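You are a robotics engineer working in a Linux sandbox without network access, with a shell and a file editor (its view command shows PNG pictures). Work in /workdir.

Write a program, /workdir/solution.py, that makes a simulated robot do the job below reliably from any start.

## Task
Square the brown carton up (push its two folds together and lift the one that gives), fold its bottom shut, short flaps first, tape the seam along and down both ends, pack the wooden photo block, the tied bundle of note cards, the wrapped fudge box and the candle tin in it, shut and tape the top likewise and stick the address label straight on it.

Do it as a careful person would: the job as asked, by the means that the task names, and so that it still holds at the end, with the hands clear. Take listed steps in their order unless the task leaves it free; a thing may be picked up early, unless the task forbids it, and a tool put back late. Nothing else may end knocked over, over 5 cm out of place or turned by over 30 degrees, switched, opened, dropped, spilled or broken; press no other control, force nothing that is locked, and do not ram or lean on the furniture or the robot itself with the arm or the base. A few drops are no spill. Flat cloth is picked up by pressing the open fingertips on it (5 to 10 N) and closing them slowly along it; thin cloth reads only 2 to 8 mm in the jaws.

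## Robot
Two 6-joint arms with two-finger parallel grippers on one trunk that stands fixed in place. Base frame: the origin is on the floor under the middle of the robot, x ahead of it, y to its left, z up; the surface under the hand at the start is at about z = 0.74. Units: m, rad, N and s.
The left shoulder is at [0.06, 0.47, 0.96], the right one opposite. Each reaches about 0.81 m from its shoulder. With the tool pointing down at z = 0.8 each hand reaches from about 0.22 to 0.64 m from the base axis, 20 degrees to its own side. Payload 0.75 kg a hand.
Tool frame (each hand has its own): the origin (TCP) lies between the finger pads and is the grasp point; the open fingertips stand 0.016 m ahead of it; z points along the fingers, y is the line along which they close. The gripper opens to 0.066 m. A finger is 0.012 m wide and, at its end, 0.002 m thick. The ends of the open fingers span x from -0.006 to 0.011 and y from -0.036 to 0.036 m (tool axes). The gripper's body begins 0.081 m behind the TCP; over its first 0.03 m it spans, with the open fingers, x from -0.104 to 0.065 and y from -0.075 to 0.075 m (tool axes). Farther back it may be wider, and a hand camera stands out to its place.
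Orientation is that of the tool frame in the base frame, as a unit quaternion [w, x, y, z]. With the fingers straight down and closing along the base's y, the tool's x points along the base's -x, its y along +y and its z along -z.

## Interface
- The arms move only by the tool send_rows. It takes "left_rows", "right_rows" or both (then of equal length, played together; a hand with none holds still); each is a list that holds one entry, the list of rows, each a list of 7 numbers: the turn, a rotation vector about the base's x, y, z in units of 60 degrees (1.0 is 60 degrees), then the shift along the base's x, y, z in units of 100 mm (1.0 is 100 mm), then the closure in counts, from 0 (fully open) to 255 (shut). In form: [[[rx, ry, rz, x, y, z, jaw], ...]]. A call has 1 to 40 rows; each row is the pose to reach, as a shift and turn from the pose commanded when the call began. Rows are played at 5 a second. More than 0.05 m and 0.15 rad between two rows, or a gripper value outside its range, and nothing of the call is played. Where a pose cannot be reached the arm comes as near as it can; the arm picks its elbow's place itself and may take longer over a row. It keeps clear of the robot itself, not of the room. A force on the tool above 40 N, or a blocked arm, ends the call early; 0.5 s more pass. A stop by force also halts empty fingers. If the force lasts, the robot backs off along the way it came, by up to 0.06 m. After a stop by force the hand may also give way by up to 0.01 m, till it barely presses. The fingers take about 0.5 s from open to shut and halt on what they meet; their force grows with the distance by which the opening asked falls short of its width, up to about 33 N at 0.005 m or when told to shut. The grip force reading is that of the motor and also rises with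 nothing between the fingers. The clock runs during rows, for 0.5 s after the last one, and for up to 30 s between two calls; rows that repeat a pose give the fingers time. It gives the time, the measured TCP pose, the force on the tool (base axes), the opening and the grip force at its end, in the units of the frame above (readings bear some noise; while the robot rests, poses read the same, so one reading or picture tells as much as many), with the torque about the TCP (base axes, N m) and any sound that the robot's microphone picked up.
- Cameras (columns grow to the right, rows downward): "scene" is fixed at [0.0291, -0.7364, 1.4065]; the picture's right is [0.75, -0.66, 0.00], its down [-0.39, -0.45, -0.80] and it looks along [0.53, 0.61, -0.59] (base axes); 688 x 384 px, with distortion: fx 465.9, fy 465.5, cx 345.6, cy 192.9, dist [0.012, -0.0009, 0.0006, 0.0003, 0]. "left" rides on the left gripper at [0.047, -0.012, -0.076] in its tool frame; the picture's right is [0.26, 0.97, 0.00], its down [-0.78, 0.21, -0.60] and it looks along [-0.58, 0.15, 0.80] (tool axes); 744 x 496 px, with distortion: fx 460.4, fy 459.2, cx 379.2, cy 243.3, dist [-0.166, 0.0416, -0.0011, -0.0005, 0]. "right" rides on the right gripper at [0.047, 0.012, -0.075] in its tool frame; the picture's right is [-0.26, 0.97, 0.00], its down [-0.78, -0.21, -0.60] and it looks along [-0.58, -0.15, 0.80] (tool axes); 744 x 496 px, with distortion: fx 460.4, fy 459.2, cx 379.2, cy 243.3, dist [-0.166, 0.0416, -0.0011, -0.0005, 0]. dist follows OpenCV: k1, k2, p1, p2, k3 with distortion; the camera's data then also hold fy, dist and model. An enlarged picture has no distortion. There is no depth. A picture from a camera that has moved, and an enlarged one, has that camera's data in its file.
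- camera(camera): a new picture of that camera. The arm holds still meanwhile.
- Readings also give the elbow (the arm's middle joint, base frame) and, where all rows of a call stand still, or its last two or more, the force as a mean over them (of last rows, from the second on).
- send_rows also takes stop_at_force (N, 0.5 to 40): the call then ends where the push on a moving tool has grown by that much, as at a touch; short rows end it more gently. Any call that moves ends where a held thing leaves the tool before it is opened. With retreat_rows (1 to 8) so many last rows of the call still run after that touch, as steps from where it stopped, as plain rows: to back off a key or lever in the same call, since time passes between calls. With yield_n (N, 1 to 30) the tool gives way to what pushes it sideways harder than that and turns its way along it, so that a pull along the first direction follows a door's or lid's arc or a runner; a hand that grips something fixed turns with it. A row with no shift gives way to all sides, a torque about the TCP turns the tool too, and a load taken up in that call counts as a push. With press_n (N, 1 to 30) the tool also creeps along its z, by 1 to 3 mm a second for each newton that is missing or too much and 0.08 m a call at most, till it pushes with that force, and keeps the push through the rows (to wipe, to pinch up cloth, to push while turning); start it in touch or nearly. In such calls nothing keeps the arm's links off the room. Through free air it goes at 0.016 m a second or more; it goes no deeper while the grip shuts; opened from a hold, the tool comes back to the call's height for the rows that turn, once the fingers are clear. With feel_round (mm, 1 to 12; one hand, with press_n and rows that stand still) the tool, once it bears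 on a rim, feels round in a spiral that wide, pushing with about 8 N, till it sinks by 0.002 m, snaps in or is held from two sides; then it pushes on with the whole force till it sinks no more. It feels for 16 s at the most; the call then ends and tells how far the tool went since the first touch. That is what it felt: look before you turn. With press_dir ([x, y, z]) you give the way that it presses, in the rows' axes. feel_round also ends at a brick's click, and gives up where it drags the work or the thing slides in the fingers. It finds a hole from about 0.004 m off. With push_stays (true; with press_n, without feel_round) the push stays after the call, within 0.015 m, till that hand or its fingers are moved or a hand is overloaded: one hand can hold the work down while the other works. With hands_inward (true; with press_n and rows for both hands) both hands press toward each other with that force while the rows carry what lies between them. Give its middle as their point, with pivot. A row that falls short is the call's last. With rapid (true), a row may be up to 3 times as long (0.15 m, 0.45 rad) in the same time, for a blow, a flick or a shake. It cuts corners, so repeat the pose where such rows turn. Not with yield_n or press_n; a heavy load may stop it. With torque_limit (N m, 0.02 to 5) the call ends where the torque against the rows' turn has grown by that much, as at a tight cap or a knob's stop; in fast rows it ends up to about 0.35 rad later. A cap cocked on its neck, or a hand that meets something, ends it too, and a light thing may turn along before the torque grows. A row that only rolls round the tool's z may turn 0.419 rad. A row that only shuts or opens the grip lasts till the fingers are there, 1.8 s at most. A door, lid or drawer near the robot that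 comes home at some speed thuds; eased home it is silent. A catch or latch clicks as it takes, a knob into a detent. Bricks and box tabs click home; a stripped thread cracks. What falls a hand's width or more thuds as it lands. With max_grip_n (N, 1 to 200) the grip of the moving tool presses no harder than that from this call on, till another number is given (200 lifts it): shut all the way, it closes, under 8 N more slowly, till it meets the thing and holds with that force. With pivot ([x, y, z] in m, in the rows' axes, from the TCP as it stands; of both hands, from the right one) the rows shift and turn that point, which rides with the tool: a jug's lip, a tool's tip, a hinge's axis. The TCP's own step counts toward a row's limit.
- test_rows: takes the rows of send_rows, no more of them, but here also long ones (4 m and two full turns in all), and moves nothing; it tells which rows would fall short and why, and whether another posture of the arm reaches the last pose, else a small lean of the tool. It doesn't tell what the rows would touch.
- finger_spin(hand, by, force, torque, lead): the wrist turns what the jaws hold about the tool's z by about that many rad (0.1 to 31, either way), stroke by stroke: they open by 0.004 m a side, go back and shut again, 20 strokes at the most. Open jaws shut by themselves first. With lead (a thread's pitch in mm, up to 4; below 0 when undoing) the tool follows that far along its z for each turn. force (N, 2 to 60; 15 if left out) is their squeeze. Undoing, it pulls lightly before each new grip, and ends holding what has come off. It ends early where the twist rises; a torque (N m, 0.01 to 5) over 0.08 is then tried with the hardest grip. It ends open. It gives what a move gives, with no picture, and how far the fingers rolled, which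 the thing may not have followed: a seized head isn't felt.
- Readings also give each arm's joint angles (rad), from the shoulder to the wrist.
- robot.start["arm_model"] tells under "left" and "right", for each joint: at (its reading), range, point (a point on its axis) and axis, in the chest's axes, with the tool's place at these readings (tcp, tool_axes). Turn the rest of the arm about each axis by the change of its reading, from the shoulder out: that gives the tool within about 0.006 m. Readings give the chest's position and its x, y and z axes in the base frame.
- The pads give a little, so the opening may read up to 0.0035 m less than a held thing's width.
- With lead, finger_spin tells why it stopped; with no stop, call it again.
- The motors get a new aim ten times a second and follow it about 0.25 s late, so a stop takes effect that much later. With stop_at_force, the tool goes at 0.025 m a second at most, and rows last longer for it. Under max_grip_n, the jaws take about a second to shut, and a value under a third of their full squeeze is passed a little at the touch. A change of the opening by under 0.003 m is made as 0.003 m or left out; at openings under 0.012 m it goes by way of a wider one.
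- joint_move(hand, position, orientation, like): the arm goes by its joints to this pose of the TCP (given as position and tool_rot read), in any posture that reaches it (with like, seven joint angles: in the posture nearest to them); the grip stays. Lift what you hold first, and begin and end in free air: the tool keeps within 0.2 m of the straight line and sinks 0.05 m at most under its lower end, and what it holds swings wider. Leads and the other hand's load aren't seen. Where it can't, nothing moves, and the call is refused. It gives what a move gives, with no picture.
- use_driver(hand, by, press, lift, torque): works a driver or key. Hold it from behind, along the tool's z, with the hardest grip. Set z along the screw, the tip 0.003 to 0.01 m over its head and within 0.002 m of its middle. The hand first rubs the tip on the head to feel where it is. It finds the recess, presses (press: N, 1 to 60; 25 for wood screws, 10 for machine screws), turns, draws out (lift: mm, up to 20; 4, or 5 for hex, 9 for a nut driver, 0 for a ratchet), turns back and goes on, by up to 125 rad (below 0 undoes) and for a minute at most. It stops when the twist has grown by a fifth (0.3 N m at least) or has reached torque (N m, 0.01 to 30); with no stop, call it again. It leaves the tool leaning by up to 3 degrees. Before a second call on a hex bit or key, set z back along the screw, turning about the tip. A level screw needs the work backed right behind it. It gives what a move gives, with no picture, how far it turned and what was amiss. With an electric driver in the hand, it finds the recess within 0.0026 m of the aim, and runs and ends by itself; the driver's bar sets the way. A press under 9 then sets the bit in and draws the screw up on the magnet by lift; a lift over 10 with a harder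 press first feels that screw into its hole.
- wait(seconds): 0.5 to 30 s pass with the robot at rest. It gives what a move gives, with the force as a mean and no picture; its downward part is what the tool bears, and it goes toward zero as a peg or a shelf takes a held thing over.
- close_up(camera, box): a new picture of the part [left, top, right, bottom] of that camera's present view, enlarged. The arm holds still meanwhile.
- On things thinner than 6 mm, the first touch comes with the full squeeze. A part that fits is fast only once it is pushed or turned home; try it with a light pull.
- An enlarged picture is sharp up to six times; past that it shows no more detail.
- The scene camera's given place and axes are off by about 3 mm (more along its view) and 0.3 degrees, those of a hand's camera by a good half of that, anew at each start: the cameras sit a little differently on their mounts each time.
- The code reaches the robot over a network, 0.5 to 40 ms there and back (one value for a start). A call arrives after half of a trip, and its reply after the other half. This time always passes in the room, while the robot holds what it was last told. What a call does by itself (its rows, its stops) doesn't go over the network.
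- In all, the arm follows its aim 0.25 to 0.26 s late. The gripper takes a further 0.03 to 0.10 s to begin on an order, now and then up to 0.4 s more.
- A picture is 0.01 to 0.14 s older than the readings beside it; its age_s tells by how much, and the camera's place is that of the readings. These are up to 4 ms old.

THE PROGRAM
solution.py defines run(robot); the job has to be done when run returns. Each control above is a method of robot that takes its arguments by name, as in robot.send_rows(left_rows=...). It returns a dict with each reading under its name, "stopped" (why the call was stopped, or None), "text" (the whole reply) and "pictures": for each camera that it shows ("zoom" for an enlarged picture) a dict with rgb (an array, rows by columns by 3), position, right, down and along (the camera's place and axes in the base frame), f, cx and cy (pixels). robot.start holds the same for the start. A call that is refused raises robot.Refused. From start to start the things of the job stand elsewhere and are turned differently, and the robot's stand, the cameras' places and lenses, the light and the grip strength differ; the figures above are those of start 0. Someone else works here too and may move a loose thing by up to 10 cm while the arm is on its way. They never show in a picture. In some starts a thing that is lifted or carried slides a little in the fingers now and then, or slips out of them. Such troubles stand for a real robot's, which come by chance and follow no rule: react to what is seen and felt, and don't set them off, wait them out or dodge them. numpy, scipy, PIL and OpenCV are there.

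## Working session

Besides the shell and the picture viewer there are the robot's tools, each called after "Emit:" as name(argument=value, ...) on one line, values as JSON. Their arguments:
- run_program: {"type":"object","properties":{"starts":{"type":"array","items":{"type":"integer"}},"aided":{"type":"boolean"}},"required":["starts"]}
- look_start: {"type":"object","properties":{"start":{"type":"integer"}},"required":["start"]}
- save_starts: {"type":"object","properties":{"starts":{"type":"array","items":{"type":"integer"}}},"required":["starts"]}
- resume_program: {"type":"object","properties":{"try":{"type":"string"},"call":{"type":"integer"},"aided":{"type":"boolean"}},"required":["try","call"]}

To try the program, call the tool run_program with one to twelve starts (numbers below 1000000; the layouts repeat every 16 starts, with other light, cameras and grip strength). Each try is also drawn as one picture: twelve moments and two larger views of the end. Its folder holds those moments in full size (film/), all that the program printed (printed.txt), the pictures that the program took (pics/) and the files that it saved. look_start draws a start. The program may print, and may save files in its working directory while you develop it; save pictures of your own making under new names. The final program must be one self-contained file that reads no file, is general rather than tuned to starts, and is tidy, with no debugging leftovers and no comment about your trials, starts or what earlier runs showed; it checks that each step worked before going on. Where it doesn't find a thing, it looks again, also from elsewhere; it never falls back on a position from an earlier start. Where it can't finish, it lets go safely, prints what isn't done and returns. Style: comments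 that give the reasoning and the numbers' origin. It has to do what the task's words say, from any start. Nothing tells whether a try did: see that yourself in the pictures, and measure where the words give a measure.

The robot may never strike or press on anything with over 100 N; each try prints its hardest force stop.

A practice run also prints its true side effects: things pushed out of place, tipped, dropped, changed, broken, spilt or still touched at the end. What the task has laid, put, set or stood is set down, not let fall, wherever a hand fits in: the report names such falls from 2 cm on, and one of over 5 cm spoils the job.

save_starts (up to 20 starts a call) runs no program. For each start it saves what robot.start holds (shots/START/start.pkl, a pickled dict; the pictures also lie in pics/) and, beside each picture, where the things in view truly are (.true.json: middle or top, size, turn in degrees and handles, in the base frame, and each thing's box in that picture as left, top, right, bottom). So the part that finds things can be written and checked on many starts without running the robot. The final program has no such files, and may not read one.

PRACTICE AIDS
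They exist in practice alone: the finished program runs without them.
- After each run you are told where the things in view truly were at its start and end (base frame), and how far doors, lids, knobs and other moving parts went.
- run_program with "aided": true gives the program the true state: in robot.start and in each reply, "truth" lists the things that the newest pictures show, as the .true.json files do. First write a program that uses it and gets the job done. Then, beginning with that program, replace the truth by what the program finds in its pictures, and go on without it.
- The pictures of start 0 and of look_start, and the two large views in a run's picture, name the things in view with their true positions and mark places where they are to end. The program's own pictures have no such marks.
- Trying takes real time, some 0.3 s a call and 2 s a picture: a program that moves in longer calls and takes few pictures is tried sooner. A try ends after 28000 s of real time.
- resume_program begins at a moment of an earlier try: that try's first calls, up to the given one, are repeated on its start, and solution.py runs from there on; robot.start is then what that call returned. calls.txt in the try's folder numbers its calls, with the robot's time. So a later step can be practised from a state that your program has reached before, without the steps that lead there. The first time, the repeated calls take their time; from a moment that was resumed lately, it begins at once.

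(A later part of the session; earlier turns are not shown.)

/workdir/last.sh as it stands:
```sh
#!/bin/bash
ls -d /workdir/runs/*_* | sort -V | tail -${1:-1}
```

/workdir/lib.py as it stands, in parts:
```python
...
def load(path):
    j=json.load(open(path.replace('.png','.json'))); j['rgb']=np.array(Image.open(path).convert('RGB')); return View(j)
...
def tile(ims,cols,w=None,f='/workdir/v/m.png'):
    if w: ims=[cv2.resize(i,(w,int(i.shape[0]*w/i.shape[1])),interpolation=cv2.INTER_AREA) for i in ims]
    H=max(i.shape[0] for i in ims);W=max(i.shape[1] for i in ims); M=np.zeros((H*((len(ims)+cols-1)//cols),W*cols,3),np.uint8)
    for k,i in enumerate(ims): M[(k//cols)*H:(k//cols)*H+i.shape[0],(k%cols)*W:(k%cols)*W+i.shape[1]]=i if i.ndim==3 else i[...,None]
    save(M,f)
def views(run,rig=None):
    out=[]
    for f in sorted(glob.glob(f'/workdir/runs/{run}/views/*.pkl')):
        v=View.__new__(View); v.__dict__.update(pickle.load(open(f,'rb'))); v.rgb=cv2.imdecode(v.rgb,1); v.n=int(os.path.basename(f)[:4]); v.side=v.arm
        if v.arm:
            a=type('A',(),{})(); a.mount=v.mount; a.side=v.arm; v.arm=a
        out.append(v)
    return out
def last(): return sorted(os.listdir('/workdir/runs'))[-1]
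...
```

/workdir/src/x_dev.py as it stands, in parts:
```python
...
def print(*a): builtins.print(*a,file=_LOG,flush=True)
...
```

```bash
cd /workdir; cat $(./last.sh)/out.txt | cut -c1-200; python3 -c "
from lib import *
tile([v.rgb[60:300,150:560] for v in views(last())][:9],3,520)"
```

```text
    L [-111.3  -20.5    1.4] [-6.3 -5.9  4.5] R [252.7 -21.5   0.4] [ 1.4 -3.7 18. ] dist 364.1
    L [-111.   -19.4    2.2] [ 0.7  1.9 -1.6] R [253.4 -19.9   7.7] [ 0.6 -1.7 -2.4] dist 364.4
    L [-103.2  -18.8    2.4] [-5.  -4.4  2.3] R [238.8 -17.8   9.2] [ 0.  -3.6  2.2] dist 342.0
    L [-102.   -21.5    2.3] [-27.   -3.    2.7] R [237.4 -17.4   9.1] [23.3 -3.7  2.4] dist 339.5
    L [-101.4  -22.     2.3] [-27.8  -5.    4.3] R [235.6 -19.4  27. ] [21.9 -1.6 -1.7] dist 338.0
    L [-101.1  -21.7    2.1] [-16.1  -2.8   3.6] R [230.5 -20.4  49.1] [13.7 -1.4 -2.3] dist 335.0
    L [-100.9  -21.9    1.6] [-8.  -0.4  2.3] R [215.9 -20.2  81.5] [ 7.1 -1.4 -0.7] dist 326.7
    L [-101.1  -21.8    1.4] [-4.8 -2.9  5.9] R [184.3 -18.2 115.8] [ 4.3 -1.6 -0.4] dist 307.5
[61] open None bw=126.8 lw=53.2
== mark open call 61
extra 0.004685817665758207
    L [-161.5  -16.9   93.9] [ 2.3  3.9 -2.5] R [143.6 -24.7  98.3] [1.5 0.6 1.4] dist 305.3
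[63] 65.0 None bw=126.6 lw=53.4
    L [-159.6  -16.1  186.6] [1.1 5.6 0.4] R [142.5 -22.6 188.3] [ 1.1 -0.2  0.9] dist 302.2
[65] 65.0 ([0.432, -0.067, 0.871], -108.0, 39) bw=122.7 lw=57.3 rw=57.3
    L [-160.1  -15.1  186.5] [-0.   5.  -4.4] R [141.9 -25.  188.5] [2.  1.7 1.2] dist 302.1
[67] 65.0 ([0.379, -0.066, 0.891], -114.0, 93) bw=122.7 lw=57.3 rw=57.3
    L [-153.7  -39.5  139.4] [-2.   2.2  4.1] R [139.2   2.2 140.7] [ 2.5 -5.2  4.6] dist 295.8
[69] 70.0 ([0.371, -0.074, 0.859], -106.0, 90) bw=119.2 lw=60.8 rw=60.8
    L [-122.2  -48.3  136.6] [-5.3 -3.4  1.8] R [108.7   8.1 139.8] [ 2.5 -5.7  2.3] dist 237.7
[71] 100.0 ([0.353, -0.102, 0.859], -112.0, 90) bw=86.0 lw=94.0 rw=94.0
    L [-79.8 -43.9 136.9] [-5.8 -4.1  2. ] R [ 65.7   4.1 139.7] [ 3.1 -6.3  2.3] dist 153.3
[73] 135.0 ([0.353, -0.142, 0.859], -117.0, 90) bw=48.5 lw=131.5 rw=131.5
== mark bent call 73
[75] 110 ([0.347, -0.119, 0.859], -111.0, 90) bw=71.2 lw=108.8 rw=108.8
[77] 90 ([0.349, -0.103, 0.859], -105.0, 90) bw=91.0 lw=89.0 rw=89.0
[79] 70 ([0.349, -0.1, 0.859], -104.0, 90) bw=94.7 lw=85.3 rw=85.3
[81] 50 ([0.349, -0.1, 0.859], -104.0, 90) bw=94.7 lw=85.3 rw=85.3
== mark standing call 81
```

View /workdir/v/m.png

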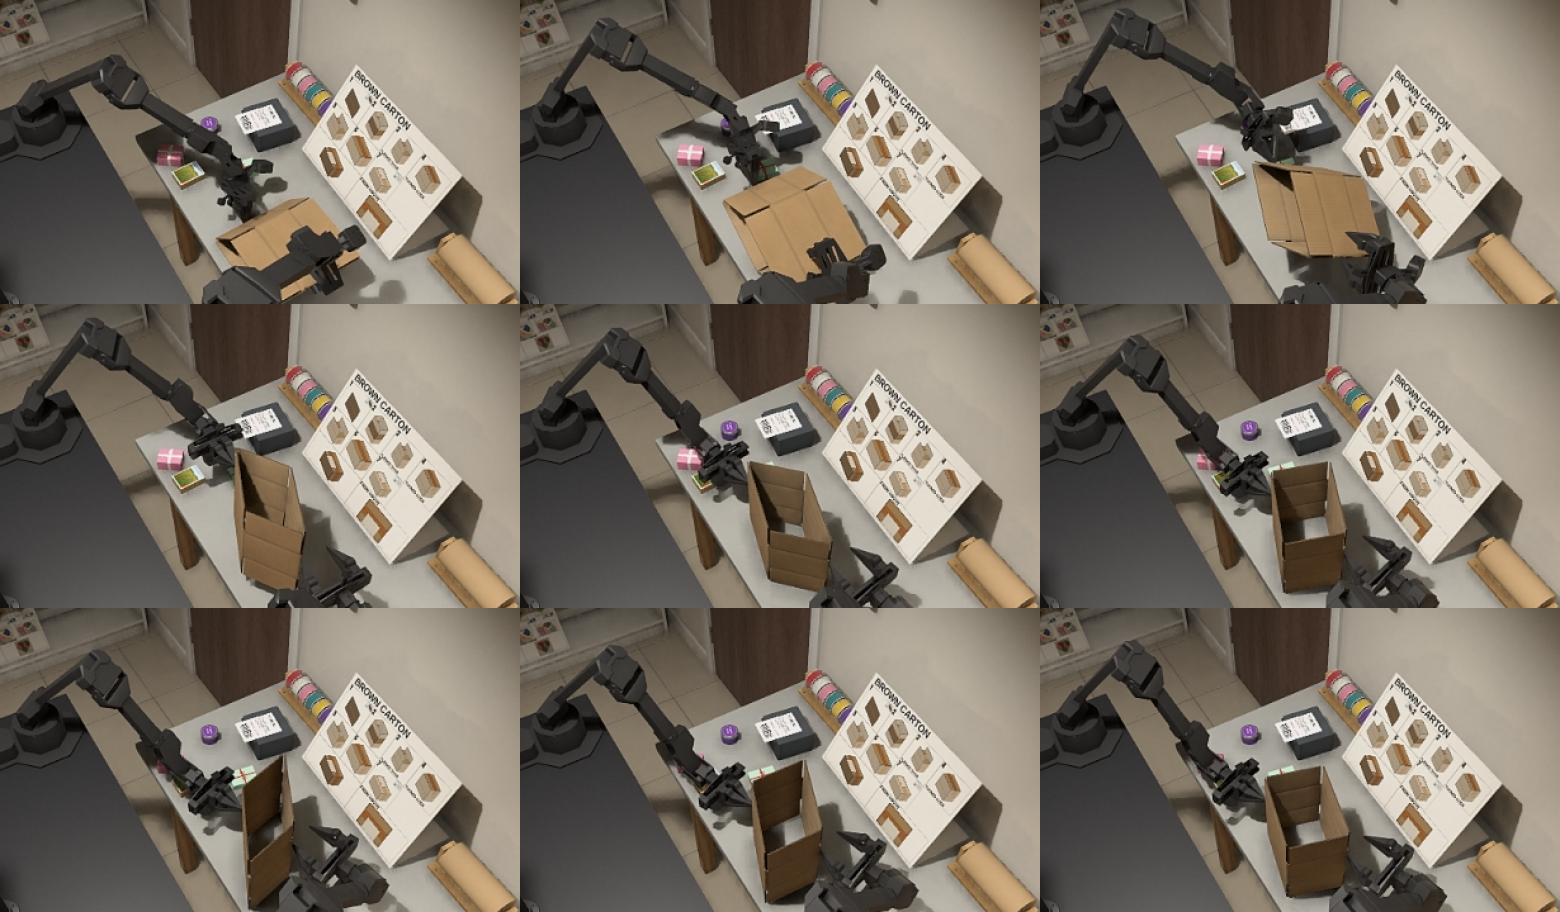

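```bash
cd /workdir; cat e6.py | head -30; python3 - <<'EOF'
import pickle
log=pickle.load(open('/workdir/runs/036_start11/log.pkl','rb'))
for t in [e[4] for e in log if e[4]][-1]:
    if 'carton' in t['name']: print({k:v for k,v in t.items() if k in('name','centre','pivot','axis','now','top','size')})
EOF
```

```text
RESUME=('019_start11','calib')
def main(d,L,R):
    d.mem['scene']=d.call('camera',camera='scene')['pictures']['scene']
    d.look(R); G=gun_frame(d); H=gun_grip(0,depth=0.017); T=G@H
    d.swing(R,shifted(T,Z*0.12)); d.go(R,T,step=0.015); d.show(R); d.grip(R,SHUT); d.show(R); d.look(R); gstate(d,H)
    R.load,R.load_at=0.3,apply(inv(H),(-0.13,0.045,0))
    P=stand_up(G,H,63,65*DEG,vec(0.37,-0.48,0))
    d.play({R:P[:10]}); d.show(R); d.look(R); gstate(d,H)
    d.play({R:P[10:]}); d.show(R); d.look(R); gstate(d,H)
    R.load=0.4
    d.shift(R,Z*0.03); d.show(R); print(R.torque); d.look(R); gstate(d,H)
    s=heading(45*DEG); p=vec(0.36,-0.53,0.752)
    d.go(R,gun_at(vec(0.38,-0.47,0.80),heading(0),0)@H,gun_at(p+Z*0.06,s,0)@H,turn=0.07); d.show(R); print(R.torque,R.q); d.look(R); gstate(d,H)
    d.swing(L,eye_pose(L,vec(0.4,-0.06,0.95),p+0.05*s+Z*0.03)); d.look(L); gstate(d,H)
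    d.mem.update(H=H); d.mark('gun')
    d.go(R,gun_at(p+Z*0.01,s,-20*DEG)@H); d.show(R)
    for k in range(7):
        d.shift(R,-Z*0.002); d.show(R); print(R.torque)
    d.look(L); szoom(d,p)
    for k in range(3):
        d.shift(R,s*0.04,step=0.008); d.show(R); print(R.torque); d.look(L); gstate(d,H); szoom(d,p+s*0.05)
    d.shift(R,Z*0.04,step=0.008); d.show(R); print(R.torque); d.look(L); gstate(d,H); szoom(d,p+s*0.05)
{'name': 'brown carton', 'centre': [0.349, -0.1, 0.859], 'size': [0.2, 0.096, 0.004]}
{'name': 'brown carton inside', 'top': [0.419, -0.117, 0.901], 'size': [0.188, 0.128]}
{'name': 'brown carton left wall', 'centre': [0.442, -0.024, 0.859], 'axis': [0.0, 0.0, 1.0], 'pivot': [0.508, -0.048, 0.859], 'now': 85.3}
{'name': 'brown carton left bottom flap', 'centre': [0.442, -0.024, 0.939], 'axis': [0.95, -0.32, 0.0], 'pivot': [0.442, -0.024, 0.903], 'now': 0.0}
{'name': 'brown carton right wall', 'centre': [0.393, -0.221, 0.859], 'axis': [0.0, 0.0, 1.0], 'pivot': [0.327, -0.197, 0.859], 'now': 85.3}
{'name': 'brown carton back wall', 'centre': [0.486, -0.145, 0.859], 'axis': [0.0, 0.0, 1.0], 'pivot': [0.46, -0.242, 0.859], 'now': 94.7}
{'name': 'brown carton right bottom flap', 'centre': [0.393, -0.221, 0.939], 'axis': [-0.95, 0.32, 0.0], 'pivot': [0.393, -0.221, 0.903], 'now': 0.0}
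{'name': 'brown carton left top flap', 'centre': [0.442, -0.024, 0.779], 'axis': [-0.95, 0.32, 0.0], 'pivot': [0.442, -0.024, 0.815], 'now': 0.0}
{'name': 'brown carton back bottom flap', 'centre': [0.486, -0.145, 0.943], 'axis': [-0.24, -0.97, 0.0], 'pivot': [0.486, -0.145, 0.907], 'now': 0.0}
{'name': 'brown carton front bottom flap', 'centre': [0.349, -0.1, 0.943], 'axis': [0.24, 0.97, 0.0], 'pivot': [0.349, -0.1, 0.907], 'now': 0.1}
{'name': 'brown carton right top flap', 'centre': [0.393, -0.221, 0.779], 'axis': [0.95, -0.32, 0.0], 'pivot': [0.393, -0.221, 0.815], 'now': -0.0}
```

```bash
cd /workdir && ls && ls src runs 2>/dev/null | tail -60 && cat src/a_base.py src/d_arm.py
```

```text
build.sh
dry.py
dv.py
e1.py
e2.py
e3.py
e4.py
e5.py
e6.py
e7.py
e8.py
e9.py
fit.py
g.py
gunlib.py
last.sh
layouts.py
lib.py
mk.sh
mont.py
orth.py
pics
runs
sfm.py
shots
solution.py
src
start0
stiff.py
v
runs:
002_start0
003_start0
004_start0
005_start7
006_start7
007_start7
008_start7
009_start7
010_start7
011_start9
012_start14
013_start3
014_start3
015_start0
016_start0
016_start11
016_start3
017_start0
017_start11
018_start0
018_start11
019_start11
020_start11
021_start11
022_start11
023_start11
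024_start11
025_start11
026_start11
027_start11
028_start11
029_start11
030_start11
031_start11
032_start11
033_start11
034_start11
035_start11
036_start11

src:
a_base.py
b_cam.py
c_kin.py
c_room.py
d_arm.py
e_calib.py
old_x_dev.txt
x_dev.py
import itertools
import math

import numpy as np
import cv2
from scipy.linalg import block_diag
from scipy.optimize import least_squares
from scipy.spatial.transform import Rotation

X, Y, Z = np.eye(3)
DEG = math.pi / 180
SIDES = ("left", "right")
TABLE = 0.74
OPEN, SHUT = 0, 255


class Failed(Exception):
    """A step did not work out."""


def vec(*a):
    return np.array(a, float)


def unit(v):
    v = np.asarray(v, float)
    return v / (np.linalg.norm(v) + 1e-12)


def rot(axis, angle=None):
    """Rotation matrix from an axis and angle, or from a rotation vector."""
    v = np.asarray(axis, float) if angle is None else unit(axis) * angle
    return cv2.Rodrigues(v.reshape(3, 1).copy())[0]


def rot_y(a):
    c, s = math.cos(a), math.sin(a)
    return np.array([[c, 0, s], [0, 1, 0], [-s, 0, c]])


def rot_z(a):
    c, s = math.cos(a), math.sin(a)
    return np.array([[c, -s, 0], [s, c, 0], [0, 0, 1]])


def rotvec(R):
    return Rotation.from_matrix(R).as_rotvec()


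def pose(p=(0, 0, 0), R=None):
    T = np.eye(4)
    T[:3, 3] = p
    if R is not None:
        T[:3, :3] = R
    return T


def inv(T):
    return pose(-T[:3, :3].T @ T[:3, 3], T[:3, :3].T)


def apply(T, p):
    return np.asarray(p, float) @ T[:3, :3].T + T[:3, 3]


def shifted(T, d):
    return pose(T[:3, 3] + d, T[:3, :3])


def turned(T, axis, angle, about):
    """The pose T after a turn about a line through the point `about`."""
    R = rot(axis, angle)
    return pose(about + R @ (T[:3, 3] - about), R @ T[:3, :3])


def aim(z, y):
    """Tool axes with the fingers along z, closing as nearly along y as that allows."""
    z = unit(z)
    x = unit(np.cross(y, z))
    return np.column_stack([x, np.cross(z, x), z])


def blend(A, B, s):
    R = rot(rotvec(B[:3, :3] @ A[:3, :3].T) * s) @ A[:3, :3]
    return pose(A[:3, 3] + s * (B[:3, 3] - A[:3, 3]), R)


def gap(A, B):
    """Distance and angle between two poses."""
    return np.linalg.norm(B[:3, 3] - A[:3, 3]), np.linalg.norm(rotvec(B[:3, :3] @ A[:3, :3].T))


def line(A, B, step=0.025, turn=0.1):
    """Poses from A (left out) to B in even steps."""
    d, a = gap(A, B)
    n = max(1, math.ceil(d / step), math.ceil(a / turn))
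    return [blend(A, B, (i + 1) / n) for i in range(n)]


def wrap(a, period=2 * math.pi):
    return (a + period / 2) % period - period / 2


def heading(a):
    return vec(math.cos(a), math.sin(a), 0)


# A soft joint comes to rest short of its aim: by its friction (rad, against the way it last moved) and by its
# share of the weight (rad per N m). Both are this arm type's figures, from commanded against read angles.
FRICTION_LAG = vec(4.3, 11.0, 9.3, 3.5, 2.7, 5.5) * 1e-3
WEIGHT_LAG = vec(0.0, 2.0, 2.1, 12.0, 7.7, 0.0) * 1e-3
SOFTNESS = vec(13.5, 4.0, 4.5, 13.0, 6.0, 50.0) * 1e-3  # rad per N m that a joint gives under a push


def at_tip(p, R):
    """The tool pose that puts the fingertips at p."""
    return pose(p - R[:, 2] * TIP, R)


def tip_of(T):
    return T[:3, 3] + T[:3, 2] * TIP


def quaternion(R):
    x, y, z, w = Rotation.from_matrix(R).as_quat()
    return [float(w), float(x), float(y), float(z)]


class Arm:
    """One arm. `read` and `cmd` are in the motors' terms; `pose` and `goal` are true poses in the room."""

    def __init__(self, side, start):
        self.side = side
        self.chain = Chain(start["arm_model"][side], np.array(start["chest position"]), side)
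        self.offset = np.zeros(6)  # true minus read joint angles, found by calibration
        self.way = np.zeros(6)  # -1..1: the way each joint last moved
        self.trim = np.zeros(6)  # what settling has added to the command
        self.load, self.load_at = 0.0, np.zeros(3)
        self.push, self.push_at = np.zeros(3), vec(0, 0, TIP)  # the force that the tool is to exert, and where
        self.jaw = OPEN
        self.astray = False  # the robot's commanded pose is known only roughly
        self.take(start)
        self.mount = inv(self.read) @ View(start["pictures"][side]).T
        self.rest()

    def take(self, reply):
        s = self.side
        w, x, y, z = reply[s + "_tool_rot"]
        self.read = pose(reply[s + "_position"], Rotation.from_quat([x, y, z, w]).as_matrix())
        joints = np.delete(np.array(reply[s + "_joint angles"]), 2) * self.chain.sign
        self.flip = joints[4] < 0
        q = self.chain.ik(self.read, self.flip)
        self.q_read = joints if q is None or np.abs(q - joints).max() > 0.02 else q
        self.force = np.array(reply[s + "_contact_force"])
        self.torque = np.array(reply[s + "_ft_torque"])
        self.width = reply[s + "_gripper_width"]

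    @property
    def q(self):
        return self.q_read + self.offset

    @property
    def pose(self):
        return self.chain.fk(self.q)

    @property
    def tip(self):
        return tip_of(self.pose)

    @property
    def lag(self):
        """How far the tool is from where it was sent."""
        return self.pose[:3, 3] - self.goal[:3, 3]

    def rest(self):
        """The commanded pose is the measured one, as at the start and after a stop."""
        self.cmd, self.goal, self.q_goal = self.read.copy(), self.pose, self.q
        self.way, self.trim = np.zeros(6), np.zeros(6)

    def reaches(self, T, margin=0.05):
        q = self.chain.ik(T, self.flip)
        return q is not None and self.chain.margin(q - self.offset) > margin

    def command(self, T):
        """The motor angles to ask for so that the tool comes to rest at the true pose T."""
        q = self.chain.ik(T, self.flip)
        if q is None or self.chain.margin(q - self.offset) < -0.1:
            raise Failed(f"the {self.side} arm can't reach {np.round(T[:3, 3], 3)}")
        self.way = np.clip(self.way + (q - self.q_goal) / 0.003, -1, 1)
        self.trim *= np.exp(-np.abs(q - self.q_goal) / 0.1)
        self.goal, self.q_goal = T, q
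        sag = WEIGHT_LAG * self.chain.weight_torques(q, self.load, self.load_at)
        give = SOFTNESS * self.chain.push_torques(q, self.push, self.push_at)
        q = q - self.offset - sag + give + FRICTION_LAG * self.way + self.trim
        return np.clip(q, self.chain.low + 0.01, self.chain.high - 0.01)


class Rig:
    """The robot: both arms, moved by true poses, and the cameras."""

    def __init__(self, robot):
        self.robot = robot
        self.left, self.right = self.arms = [Arm(side, robot.start) for side in SIDES]
        self.scene_fix = np.eye(4)  # from the scene camera's given pose to its calibrated one

    def call(self, name, **args):
        reply = getattr(self.robot, name)(**args)
        if "left_position" in reply:
            for arm in self.arms:
                arm.take(reply)
        return reply

    def play(self, paths, jaws=None, **options):
        """Move arms along lists of true poses, together. Returns False if the call was stopped."""
        count = max(len(p) for p in paths.values())
        jaws = {arm: (jaws or {}).get(arm, arm.jaw) for arm in paths}
        steps = []
        last = {arm: arm.cmd for arm in paths}
        for i in range(count):
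            to = {arm: arm.chain.fk(arm.command(p[min(i, len(p) - 1)])) for arm, p in paths.items()}
            # A row may be 0.05 m and 0.15 rad long.
            n = max(len(line(last[arm], to[arm], 0.048, 0.145)) for arm in paths)
            steps += [{arm: blend(last[arm], to[arm], (k + 1) / n) for arm in paths} for k in range(n)]
            last = to
        for i in range(0, len(steps), 40):
            args = {}
            for arm in paths:
                rows = [np.r_[rotvec(s[arm][:3, :3] @ arm.cmd[:3, :3].T) / (60 * DEG),
                              (s[arm][:3, 3] - arm.cmd[:3, 3]) * 10, jaws[arm]].tolist() for s in steps[i:i + 40]]
                args[arm.side + "_rows"] = [rows]
            reply = self.call("send_rows", **args, **options)
            for arm in paths:
                arm.cmd, arm.jaw = steps[i:i + 40][-1][arm], jaws[arm]
            if not self.went_well(reply, paths):
                return False
        return True

    def went_well(self, reply, moved):
        if reply["stopped"] and "now the measured one" in reply["text"]:
            for arm in self.arms:
                arm.rest()
        elif reply["stopped"] or "out of reach" in reply["text"]:
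            for arm in moved:
                arm.rest()
                arm.astray = True
        else:
            return True
        return False

    def go(self, arm, *poses, step=0.025, turn=0.1, jaw=None, **options):
        """Straight lines through the poses."""
        path = []
        for T in poses:
            path += line(path[-1] if path else arm.goal, T, step, turn)
        return self.play({arm: path}, None if jaw is None else {arm: jaw}, **options)

    def both(self, left, right, step=0.025, turn=0.1, jaws=None, **options):
        goals = dict(zip(self.arms, (left, right)))
        n = max(len(line(arm.goal, T, step, turn)) for arm, T in goals.items())
        return self.play({arm: [blend(arm.goal, T, (i + 1) / n) for i in range(n)] for arm, T in goals.items()},
                         jaws, **options)

    def shift(self, arm, d, **options):
        return self.go(arm, shifted(arm.goal, d), **options)

    def grip(self, arm, jaw, **options):
        return self.play({arm: [arm.goal]}, {arm: jaw}, **options)

    def by_joints(self, arm, T):
        """Poses along the straight way in joint space, which keeps off the wrist's singular line."""
        q = arm.chain.ik(T, arm.flip)
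        if q is None:
            raise Failed(f"the {arm.side} arm can't reach {np.round(T[:3, 3], 3)}")
        n = max(1, math.ceil(np.abs((q - arm.q_goal) * vec(2, 2, 2, 1, 1, 1)).max() / 0.11))
        return [arm.chain.fk(arm.q_goal + (q - arm.q_goal) * (i + 1) / n) for i in range(n)]

    def swing(self, arm, T, flip=False):
        """Through free air by the joints."""
        if flip == arm.flip and not arm.astray:
            return self.play({arm: self.by_joints(arm, T)})
        # joint_move can bend the wrist the other way, and it sets the commanded pose anew.
        before, arm.flip = arm.flip, flip
        try:
            q = arm.command(T)
        finally:
            arm.flip = before
        arm.cmd, arm.astray = arm.chain.fk(q), False
        reply = self.call("joint_move", hand=arm.side, position=arm.cmd[:3, 3].tolist(),
                          orientation=quaternion(arm.cmd[:3, :3]), like=np.insert(q * arm.chain.sign, 2, 0).tolist())
        return self.went_well(reply, [arm])

    def settle(self, *arms, within=0.0015, tries=2):
        """In free air: trim the command until the readings say that the tool is at its goal."""
        for _ in range(tries):
            off = [arm for arm in arms if np.linalg.norm(arm.lag) > within]
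            if not off:
                return
            for arm in off:
                miss = np.clip(arm.q_goal - arm.q, -0.04, 0.04)
                # A joint that must turn back has to cross its friction band first.
                back = (miss * arm.way < 0) & (np.abs(miss) > 0.002)
                arm.trim += np.where(miss * arm.way < 0, 0, 0.8 * miss)
                arm.way = np.where(back, 0.8 * np.sign(miss), arm.way)
            self.play({arm: [arm.goal] for arm in off})

    def look(self, source):
        """A picture from an arm's camera or, with None, from the scene camera; its pose is the calibrated one."""
        name = source.side if source else "scene"
        return self.placed(View(self.call("camera", camera=name)["pictures"][name]), source)

    def zoom(self, source, box):
        reply = self.call("close_up", camera=source.side if source else "scene", box=[int(b) for b in box])
        return self.placed(View(reply["pictures"]["zoom"]), source)

    def placed(self, view, source):
        view.arm = source
        view.given = view.T
        if source:
            view.q_read, view.width = source.q_read.copy(), source.width
            view.T = source.pose @ source.mount
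        else:
            view.T = self.scene_fix @ view.T
        return view
```

```bash
cd /workdir && cat src/x_dev.py gunlib.py e9.py mk.sh dry.py last.sh
```

```text
import pickle, builtins, os, time, traceback
from PIL import Image
np.set_printoptions(suppress=True,precision=4,linewidth=200)
_LOG=open('out.txt','w')
def print(*a): builtins.print(*a,file=_LOG,flush=True)
RESUME=None
class _P(pickle.Pickler):
    def persistent_id(s,o): return o.__name__ if isinstance(o,type) and globals().get(o.__name__) is o and o.__module__=='<run_path>' else None
class _U(pickle.Unpickler):
    def persistent_load(s,n): return globals()[n]
class Dev(Rig):
    def __init__(s,robot):
        s.n=0; s.truth={}; s.now={}; s.log=[]; s.last=robot.start; s.marks={}; s.mem={}; s.npic=0
        Rig.__init__(s,robot); s.note(robot.start)
    def note(s,r):
        if r.get('truth'): s.now={t['name']:t for t in r['truth']}; s.truth.update(s.now)
    def call(s,name,**kw):
        r=Rig.call(s,name,**kw); s.n+=1; s.last=r; s.note(r)
        ex=[l for l in r['text'].split('\n') if not l.startswith(('left_','right_','chest','time','left joints','right joints','stops so far'))]
        if ex and name not in('camera','close_up'): print(f'  [{s.n}] !',[e[:230] for e in ex])
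        if 'time' in r: s.t=r['time']
        s.log.append((s.n,name,{k:v for k,v in kw.items() if 'rows' not in k},[(a.pose,a.goal,a.force,a.width) for a in s.arms],r.get('truth')))
        return r
    def play(s,paths,jaws=None,**kw):
        ok=Rig.play(s,paths,jaws,**kw)
        if ok: s.log.append((s.n,'stiff',{},[(a.side,a.chain.ik(a.cmd,a.flip),a.q_read.copy(),a.force,a.torque,a.way.copy(),a.load) for a in paths],None))
        return ok
    def placed(s,view,source):
        v=Rig.placed(s,view,source); d=dict(v.__dict__); d['arm']=source and source.side; d['truth']=s.now; d['mount']=source and source.mount
        d['hands']=[(a.q.copy(),a.width) for a in s.arms]
        d['rgb']=cv2.imencode('.png',v.rgb)[1]; os.makedirs('views',exist_ok=True); pickle.dump(d,open(f'views/{s.n:04d}.pkl','wb')); return v
    def show(s,a,tag=''):
        e=rotvec(a.pose[:3,:3]@a.goal[:3,:3].T)/DEG
        print(f"[{s.n}] {tag} {a.side[0]} tip={np.round(a.tip,4)} lag={np.round(a.lag*1000,1)} rot={np.round(e,1)} F={a.force} w={a.width}")
    def mark(s,name):
        st={k:v for k,v in s.__dict__.items() if k not in('robot','log','marks','last')}
        os.makedirs('marks',exist_ok=True); f=open(f'marks/{name}.pkl','wb'); _P(f).dump(st); f.close(); print('== mark',name,'call',s.n)
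    def cstate(s,tag='',src=None):
        v=s.look(src); c=s.now.get('brown carton')
        print(f'[{s.n}]',tag,c and (c['centre'],c['yaw'],c['tilt']),' '.join(''.join(w[0] for w in k[13:].replace(' flap','').split())+f"={t['now']:.1f}" for k,t in sorted(s.now.items()) if 'now' in t and 'carton' in k and abs(t['now'])>0.6)); return v
def upgrade(d):
    for a in d.arms:
        for k,v in dict(astray=False,push=np.zeros(3),push_at=vec(0,0,TIP)).items(): a.__dict__.setdefault(k,v)
def run(robot):
    if RESUME:
        d=Dev.__new__(Dev); d.__dict__.update(_U(open(f'/workdir/runs/{RESUME[0]}/marks/{RESUME[1]}.pkl','rb')).load()); d.robot=robot; d.log=[]; d.last=robot.start
        upgrade(d)
    else: d=Dev(robot)
    try: main(d,d.left,d.right)
    except Exception: print(traceback.format_exc())
    finally: pickle.dump(d.log,open('log.pkl','wb'))
def cframe(d):
    c=d.truth['brown carton']; c0=np.array(c['centre']); c0[2]=0.74
    ex=heading(c['yaw']*DEG); return c0,ex,np.cross(Z,ex)
def touch(d,arms,dirn=-Z,step=0.002,most=20):
    todo=list(arms)
    for k in range(most):
        d.play({a:[shifted(a.goal,dirn*step)] for a in todo})
        for a in list(todo):
            if a.lag@-dirn>0.004: todo.remove(a); d.show(a,'touch')
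        if not todo: break
def gun_frame(d):
    g=d.truth['red tape gun']; return pose(g['centre'],rot_z(g['yaw']*DEG))@pose((0.1455,-0.0475,0))
def gun_grip(tilt,u=-0.191,depth=0.021):
    # tool pose in the gun frame; the tips reach `depth` below the handle's middle
    z=vec(math.sin(tilt),0,-math.cos(tilt)); return at_tip(vec(u,0.031,0)+z*depth/math.cos(tilt),aim(z,Y))
def gun_at(p,s,alpha):
    # roller centre p, travel along s (horizontal), contact angle alpha against a level surface
    u=-Z*math.cos(alpha)+s*math.sin(alpha); w=np.cross(s,-Z); return pose(p,np.column_stack([u,np.cross(w,u),w]))
def szoom(d,p,half=60):
    u=(d.mem.get('sv') or d.mem.setdefault('sv',d.look(None))).project(p); u=np.clip(u,(half,half*.56),(688-half,384-half*.56)); return d.zoom(None,[u[0]-half,u[1]-half*.56,u[0]+half,u[1]+half*.56])
def gstate(d,H=None):
    g=d.now.get('red tape gun')
    if not g: return print('   gun unseen')
    out=''
    if H is not None:
        G=d.right.pose@inv(H); out=f"centre err(uvw) {np.round((apply(inv(G),g['centre'])-(-0.1455,0.0475,0))*1e3,1)} handle err {np.round((apply(inv(G),g['handles'][0])-(-0.2388,0.031,0))*1e3,1)}"
    print('   gun',g['centre'],g['yaw'],g['tilt'],out,[k for k in d.now if 'tape' in k])
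def stand_up(G,H,top,yaw1,to):
    P=[]; yaw0=math.atan2(G[1,0],G[0,0]); grip=(G@H)[:3,3]
    for th in np.arange(3,top+1,3)*DEG:
        Rm=rot_z(yaw0+(yaw1-yaw0)*min(1,th/(50*DEG)))@rot_y(th); F=pose((0,0,0),Rm); p=grip+(to-grip)*th/(top*DEG)-(F@H)[:3,3]; p[2]=TABLE-apply(F,(0.008,0,-0.029))[2]
        P.append(pose(p,Rm)@H)
    return P
def peek(d,a,eye,tgt,zmin=0.84):
    rng=np.random.default_rng(0); best=None
    for k in range(1500):
        e=eye+rng.normal(0,1,3)*0.1*k/1500; r=rng.uniform(-2,2); T=eye_pose(a,e,tgt,r); q=a.chain.ik(T)
        if a.chain.margin(q)<0.15 or abs(q[3])>2.3: continue
        Hp=apply(T,[(0,0,0.02),(-0.11,0,-0.12),(0.06,0,-0.09),(0,.08,-.09),(0,-.08,-.09)])
        if Hp[:,2].min()<zmin or Hp[:,0].max()>0.62: continue
        c=np.linalg.norm(e-eye)+0.02*abs(r)
        if best is None or c<best[0]: best=(c,T)
    d.swing(a,best[1])
def carton_frame(d):
    c0,ex,ey=cframe(d); return pose(c0,np.column_stack([ex,ey,Z]))
def walls(d):
    F=carton_frame(d); print('    ',{k[13:]:np.round(apply(inv(F),t['pivot'])*1e3,1).tolist() for k,t in d.now.items() if 'wall' in k})
def rel(d,F,*arms):
    print('    ',*[f"{a.side[0]} tip {np.round(apply(inv(F),a.tip)*1e3,1)} lag {np.round(a.lag@F[:3,:3]*1e3,1)} F {np.round(a.force@F[:3,:3],1)} w {a.width}" for a in arms])
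RESUME=('030_start11','dragged')
def main(d,L,R):
    F=carton_frame(d); c0,ex,ey=cframe(d); P=lambda x,y,z:apply(F,(x,y-0.02,z))
    def RL(a): return aim(ex*math.sin(a*DEG)-Z*math.cos(a*DEG),-ex)
    def RR(a): return aim(-ex*math.sin(a*DEG)-Z*math.cos(a*DEG),-ex)
    def hook(p,a=17): return at_tip(p,RR(a))@pose((0,0.033,0))
    R.push_at=vec(0,-0.033,TIP)
    def state(): print('    L',np.round(apply(inv(F),L.tip)*1e3,1),np.round(L.force@F[:3,:3],1),'R',np.round(apply(inv(F)@R.pose,R.push_at)*1e3,1),np.round(R.force@F[:3,:3],1),'dist',round(1e3*np.linalg.norm(L.tip-apply(R.pose,R.push_at)),1))
    d.play({L:d.by_joints(L,at_tip(P(-0.112,0,0.07),RL(30))),R:d.by_joints(R,hook(P(0.252,0,0.07)))},{L:SHUT,R:OPEN})
    d.both(at_tip(P(-0.112,0,-0.002),RL(30)),hook(P(0.252,0,-0.004)),step=0.008); state(); zero=apply(R.pose,R.push_at)[2]-0.74
    h=0.0078
    d.both(at_tip(P(-0.112,0,0.001),RL(30)),hook(P(0.252,0,0.016)),step=0.008)
    d.go(R,hook(P(0.252,0,zero+h)),step=0.008); d.settle(R,within=0.0005); state()
    d.both(at_tip(P(-0.102,0,0.001),RL(30)),hook(P(0.238,0,zero+h)),step=0.004); state()
    L.push=ex*22-Z*2; R.push=-ex*22; d.both(L.goal,R.goal); state()
    x0=(L.tip-c0)@ex+0.1015
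    B=lambda th,r=0.138:P(x0+0.1+r*math.cos(th*DEG),0,0.0035+r*math.sin(th*DEG))
    th0=2
    for th,f in ((10,22),(20,14),(35,8),(55,3)):
        ths=np.linspace(th0,th,max(1,(th-th0)//3)+1)[1:]; m=(th+th0)/2*DEG; th0=th
        R.push=-(ex*math.cos(m)+Z*math.sin(m))*f; L.push=ex*f*math.cos(m)-Z*2
        d.play({R:[hook(B(t)) for t in ths],L:[L.goal]}); state()
    d.cstate('open'); d.mark('open')
    L.push=R.push=np.zeros(3)
    pA,pC=L.tip,apply(R.pose,R.push_at); e1=unit(pC-pA); slope=math.asin(e1[2]); span=lambda th:math.sqrt(0.2**2+0.14**2+2*0.2*0.14*math.cos(th*DEG))
    extra=np.linalg.norm(pC-pA)-span(55); print('extra',extra)
    def hold(s):
        th,mx,my,mz,yaw,sl,roll,bl,br=s
        M=rot_z(yaw*DEG)@rot_y(-sl*DEG)@rot(X,-roll*DEG); e1,e2,e3=M.T; h=(span(th)+extra)/2; m=vec(mx,my,mz)
        def tool(z): return np.column_stack([-e2,np.cross(z,-e2),z])
        return at_tip(m-e1*h,tool(e1*math.cos(bl*DEG)-e3*math.sin(bl*DEG))),at_tip(m+e1*h,tool(-e1*math.cos(br*DEG)-e3*math.sin(br*DEG)))@pose((0,0.033,0))
    s0=vec(55,*(pA+pC)/2,math.atan2(e1[1],e1[0])/DEG,slope/DEG,0,60+slope/DEG,73-slope/DEG)
    for s1,n in (((65,0.42,-0.12,0.74+0.10,-90,0,0,50,45),12),((65,0.42,-0.12,0.74+0.19,-90,0,20,15,15),12),((65,0.42,-0.12,0.74+0.19,-90,0,90,0,0),16),((70,0.42,-0.12,0.74+0.138,-80,0,90,0,0),10),((100,0.42,-0.12,0.74+0.138,-75,0,90,0,0),10),((135,0.42,-0.12,0.74+0.138,-70,0,90,0,0),12)):
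        s1=vec(*s1); PP=[hold(s0+(s1-s0)*(k+1)/n) for k in range(n)]; s0=s1
        d.play({L:[p[0] for p in PP],R:[p[1] for p in PP]}); state(); d.cstate(s1[0])
    d.mark('bent')
    for th in (110,90,70,50):
        s1=s0.copy(); s1[0]=th; PP=[hold(s0+(s1-s0)*(k+1)/6) for k in range(6)]; s0=s1
        d.play({L:[p[0] for p in PP],R:[p[1] for p in PP]}); d.cstate(th)
    d.mark('standing')
#!/bin/bash
cd /workdir; cat gunlib.py $@ > /tmp/e.py; ./build.sh /tmp/e.py
# offline kinematic dry run of the current solution.py experiment
import runpy,os,sys,pickle,numpy as np,builtins
os.makedirs('/tmp/dry',exist_ok=True); os.chdir('/tmp/dry')
g={'__name__':'<run_path>'}; exec(compile(open('/workdir/solution.py').read(),'solution.py','exec'),g)
Dev=g['Dev']; worst={}
def play(s,paths,jaws=None,**kw):
    n=max(len(p) for p in paths.values())
    for a,p in paths.items():
        m=9
        for T in p:
            q0=a.q_goal; a.command(T); q=a.q_goal; mm=a.chain.margin(q-a.offset)
            if np.abs(q-q0).max()>0.45: builtins.print('  JUMP',a.side,np.round(q0,2),np.round(q,2))
            if mm<m: m,qm=mm,q
        if m<0.12: builtins.print(f'  line {where()} {a.side} margin {m:.2f} q={np.round(qm,2)}')
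        a.q_read=a.q_goal-a.offset
        if jaws and a in jaws: a.jaw=jaws[a]; a.width=0.066*(1-jaws[a]/255)
    s.n+=1; return True
def where():
    f=sys._getframe(); 
    while f.f_back and f.f_code.co_name!='main': f=f.f_back
    return open('/workdir/solution.py').read().split('\n')[f.f_lineno-1].strip()[:70]
Dev.play=play
class Any(dict):
    def __missing__(s,k): return Any()
Dev.call=lambda s,*a,**k:Any(); Dev.look=Dev.zoom=Dev.cstate=Dev.show=Dev.mark=Dev.settle=lambda s,*a,**k:None
for k in('szoom','gstate','touch','walls','rel'): g[k]=lambda *a,**k:None
g['print']=lambda *a:None
run,mark=g['RESUME']
d=Dev.__new__(Dev); d.__dict__.update(g['_U'](open(f'/workdir/runs/{run}/marks/{mark}.pkl','rb')).load()); d.log=[]
g['upgrade'](d)
for e in pickle.load(open(f'/workdir/runs/{run}/log.pkl','rb')):
    for t in e[4] or []: d.truth.setdefault(t['name'],t)
g['main'](d,d.left,d.right); builtins.print('dry ok')
#!/bin/bash
ls -d /workdir/runs/*_* | sort -V | tail -${1:-1}
```

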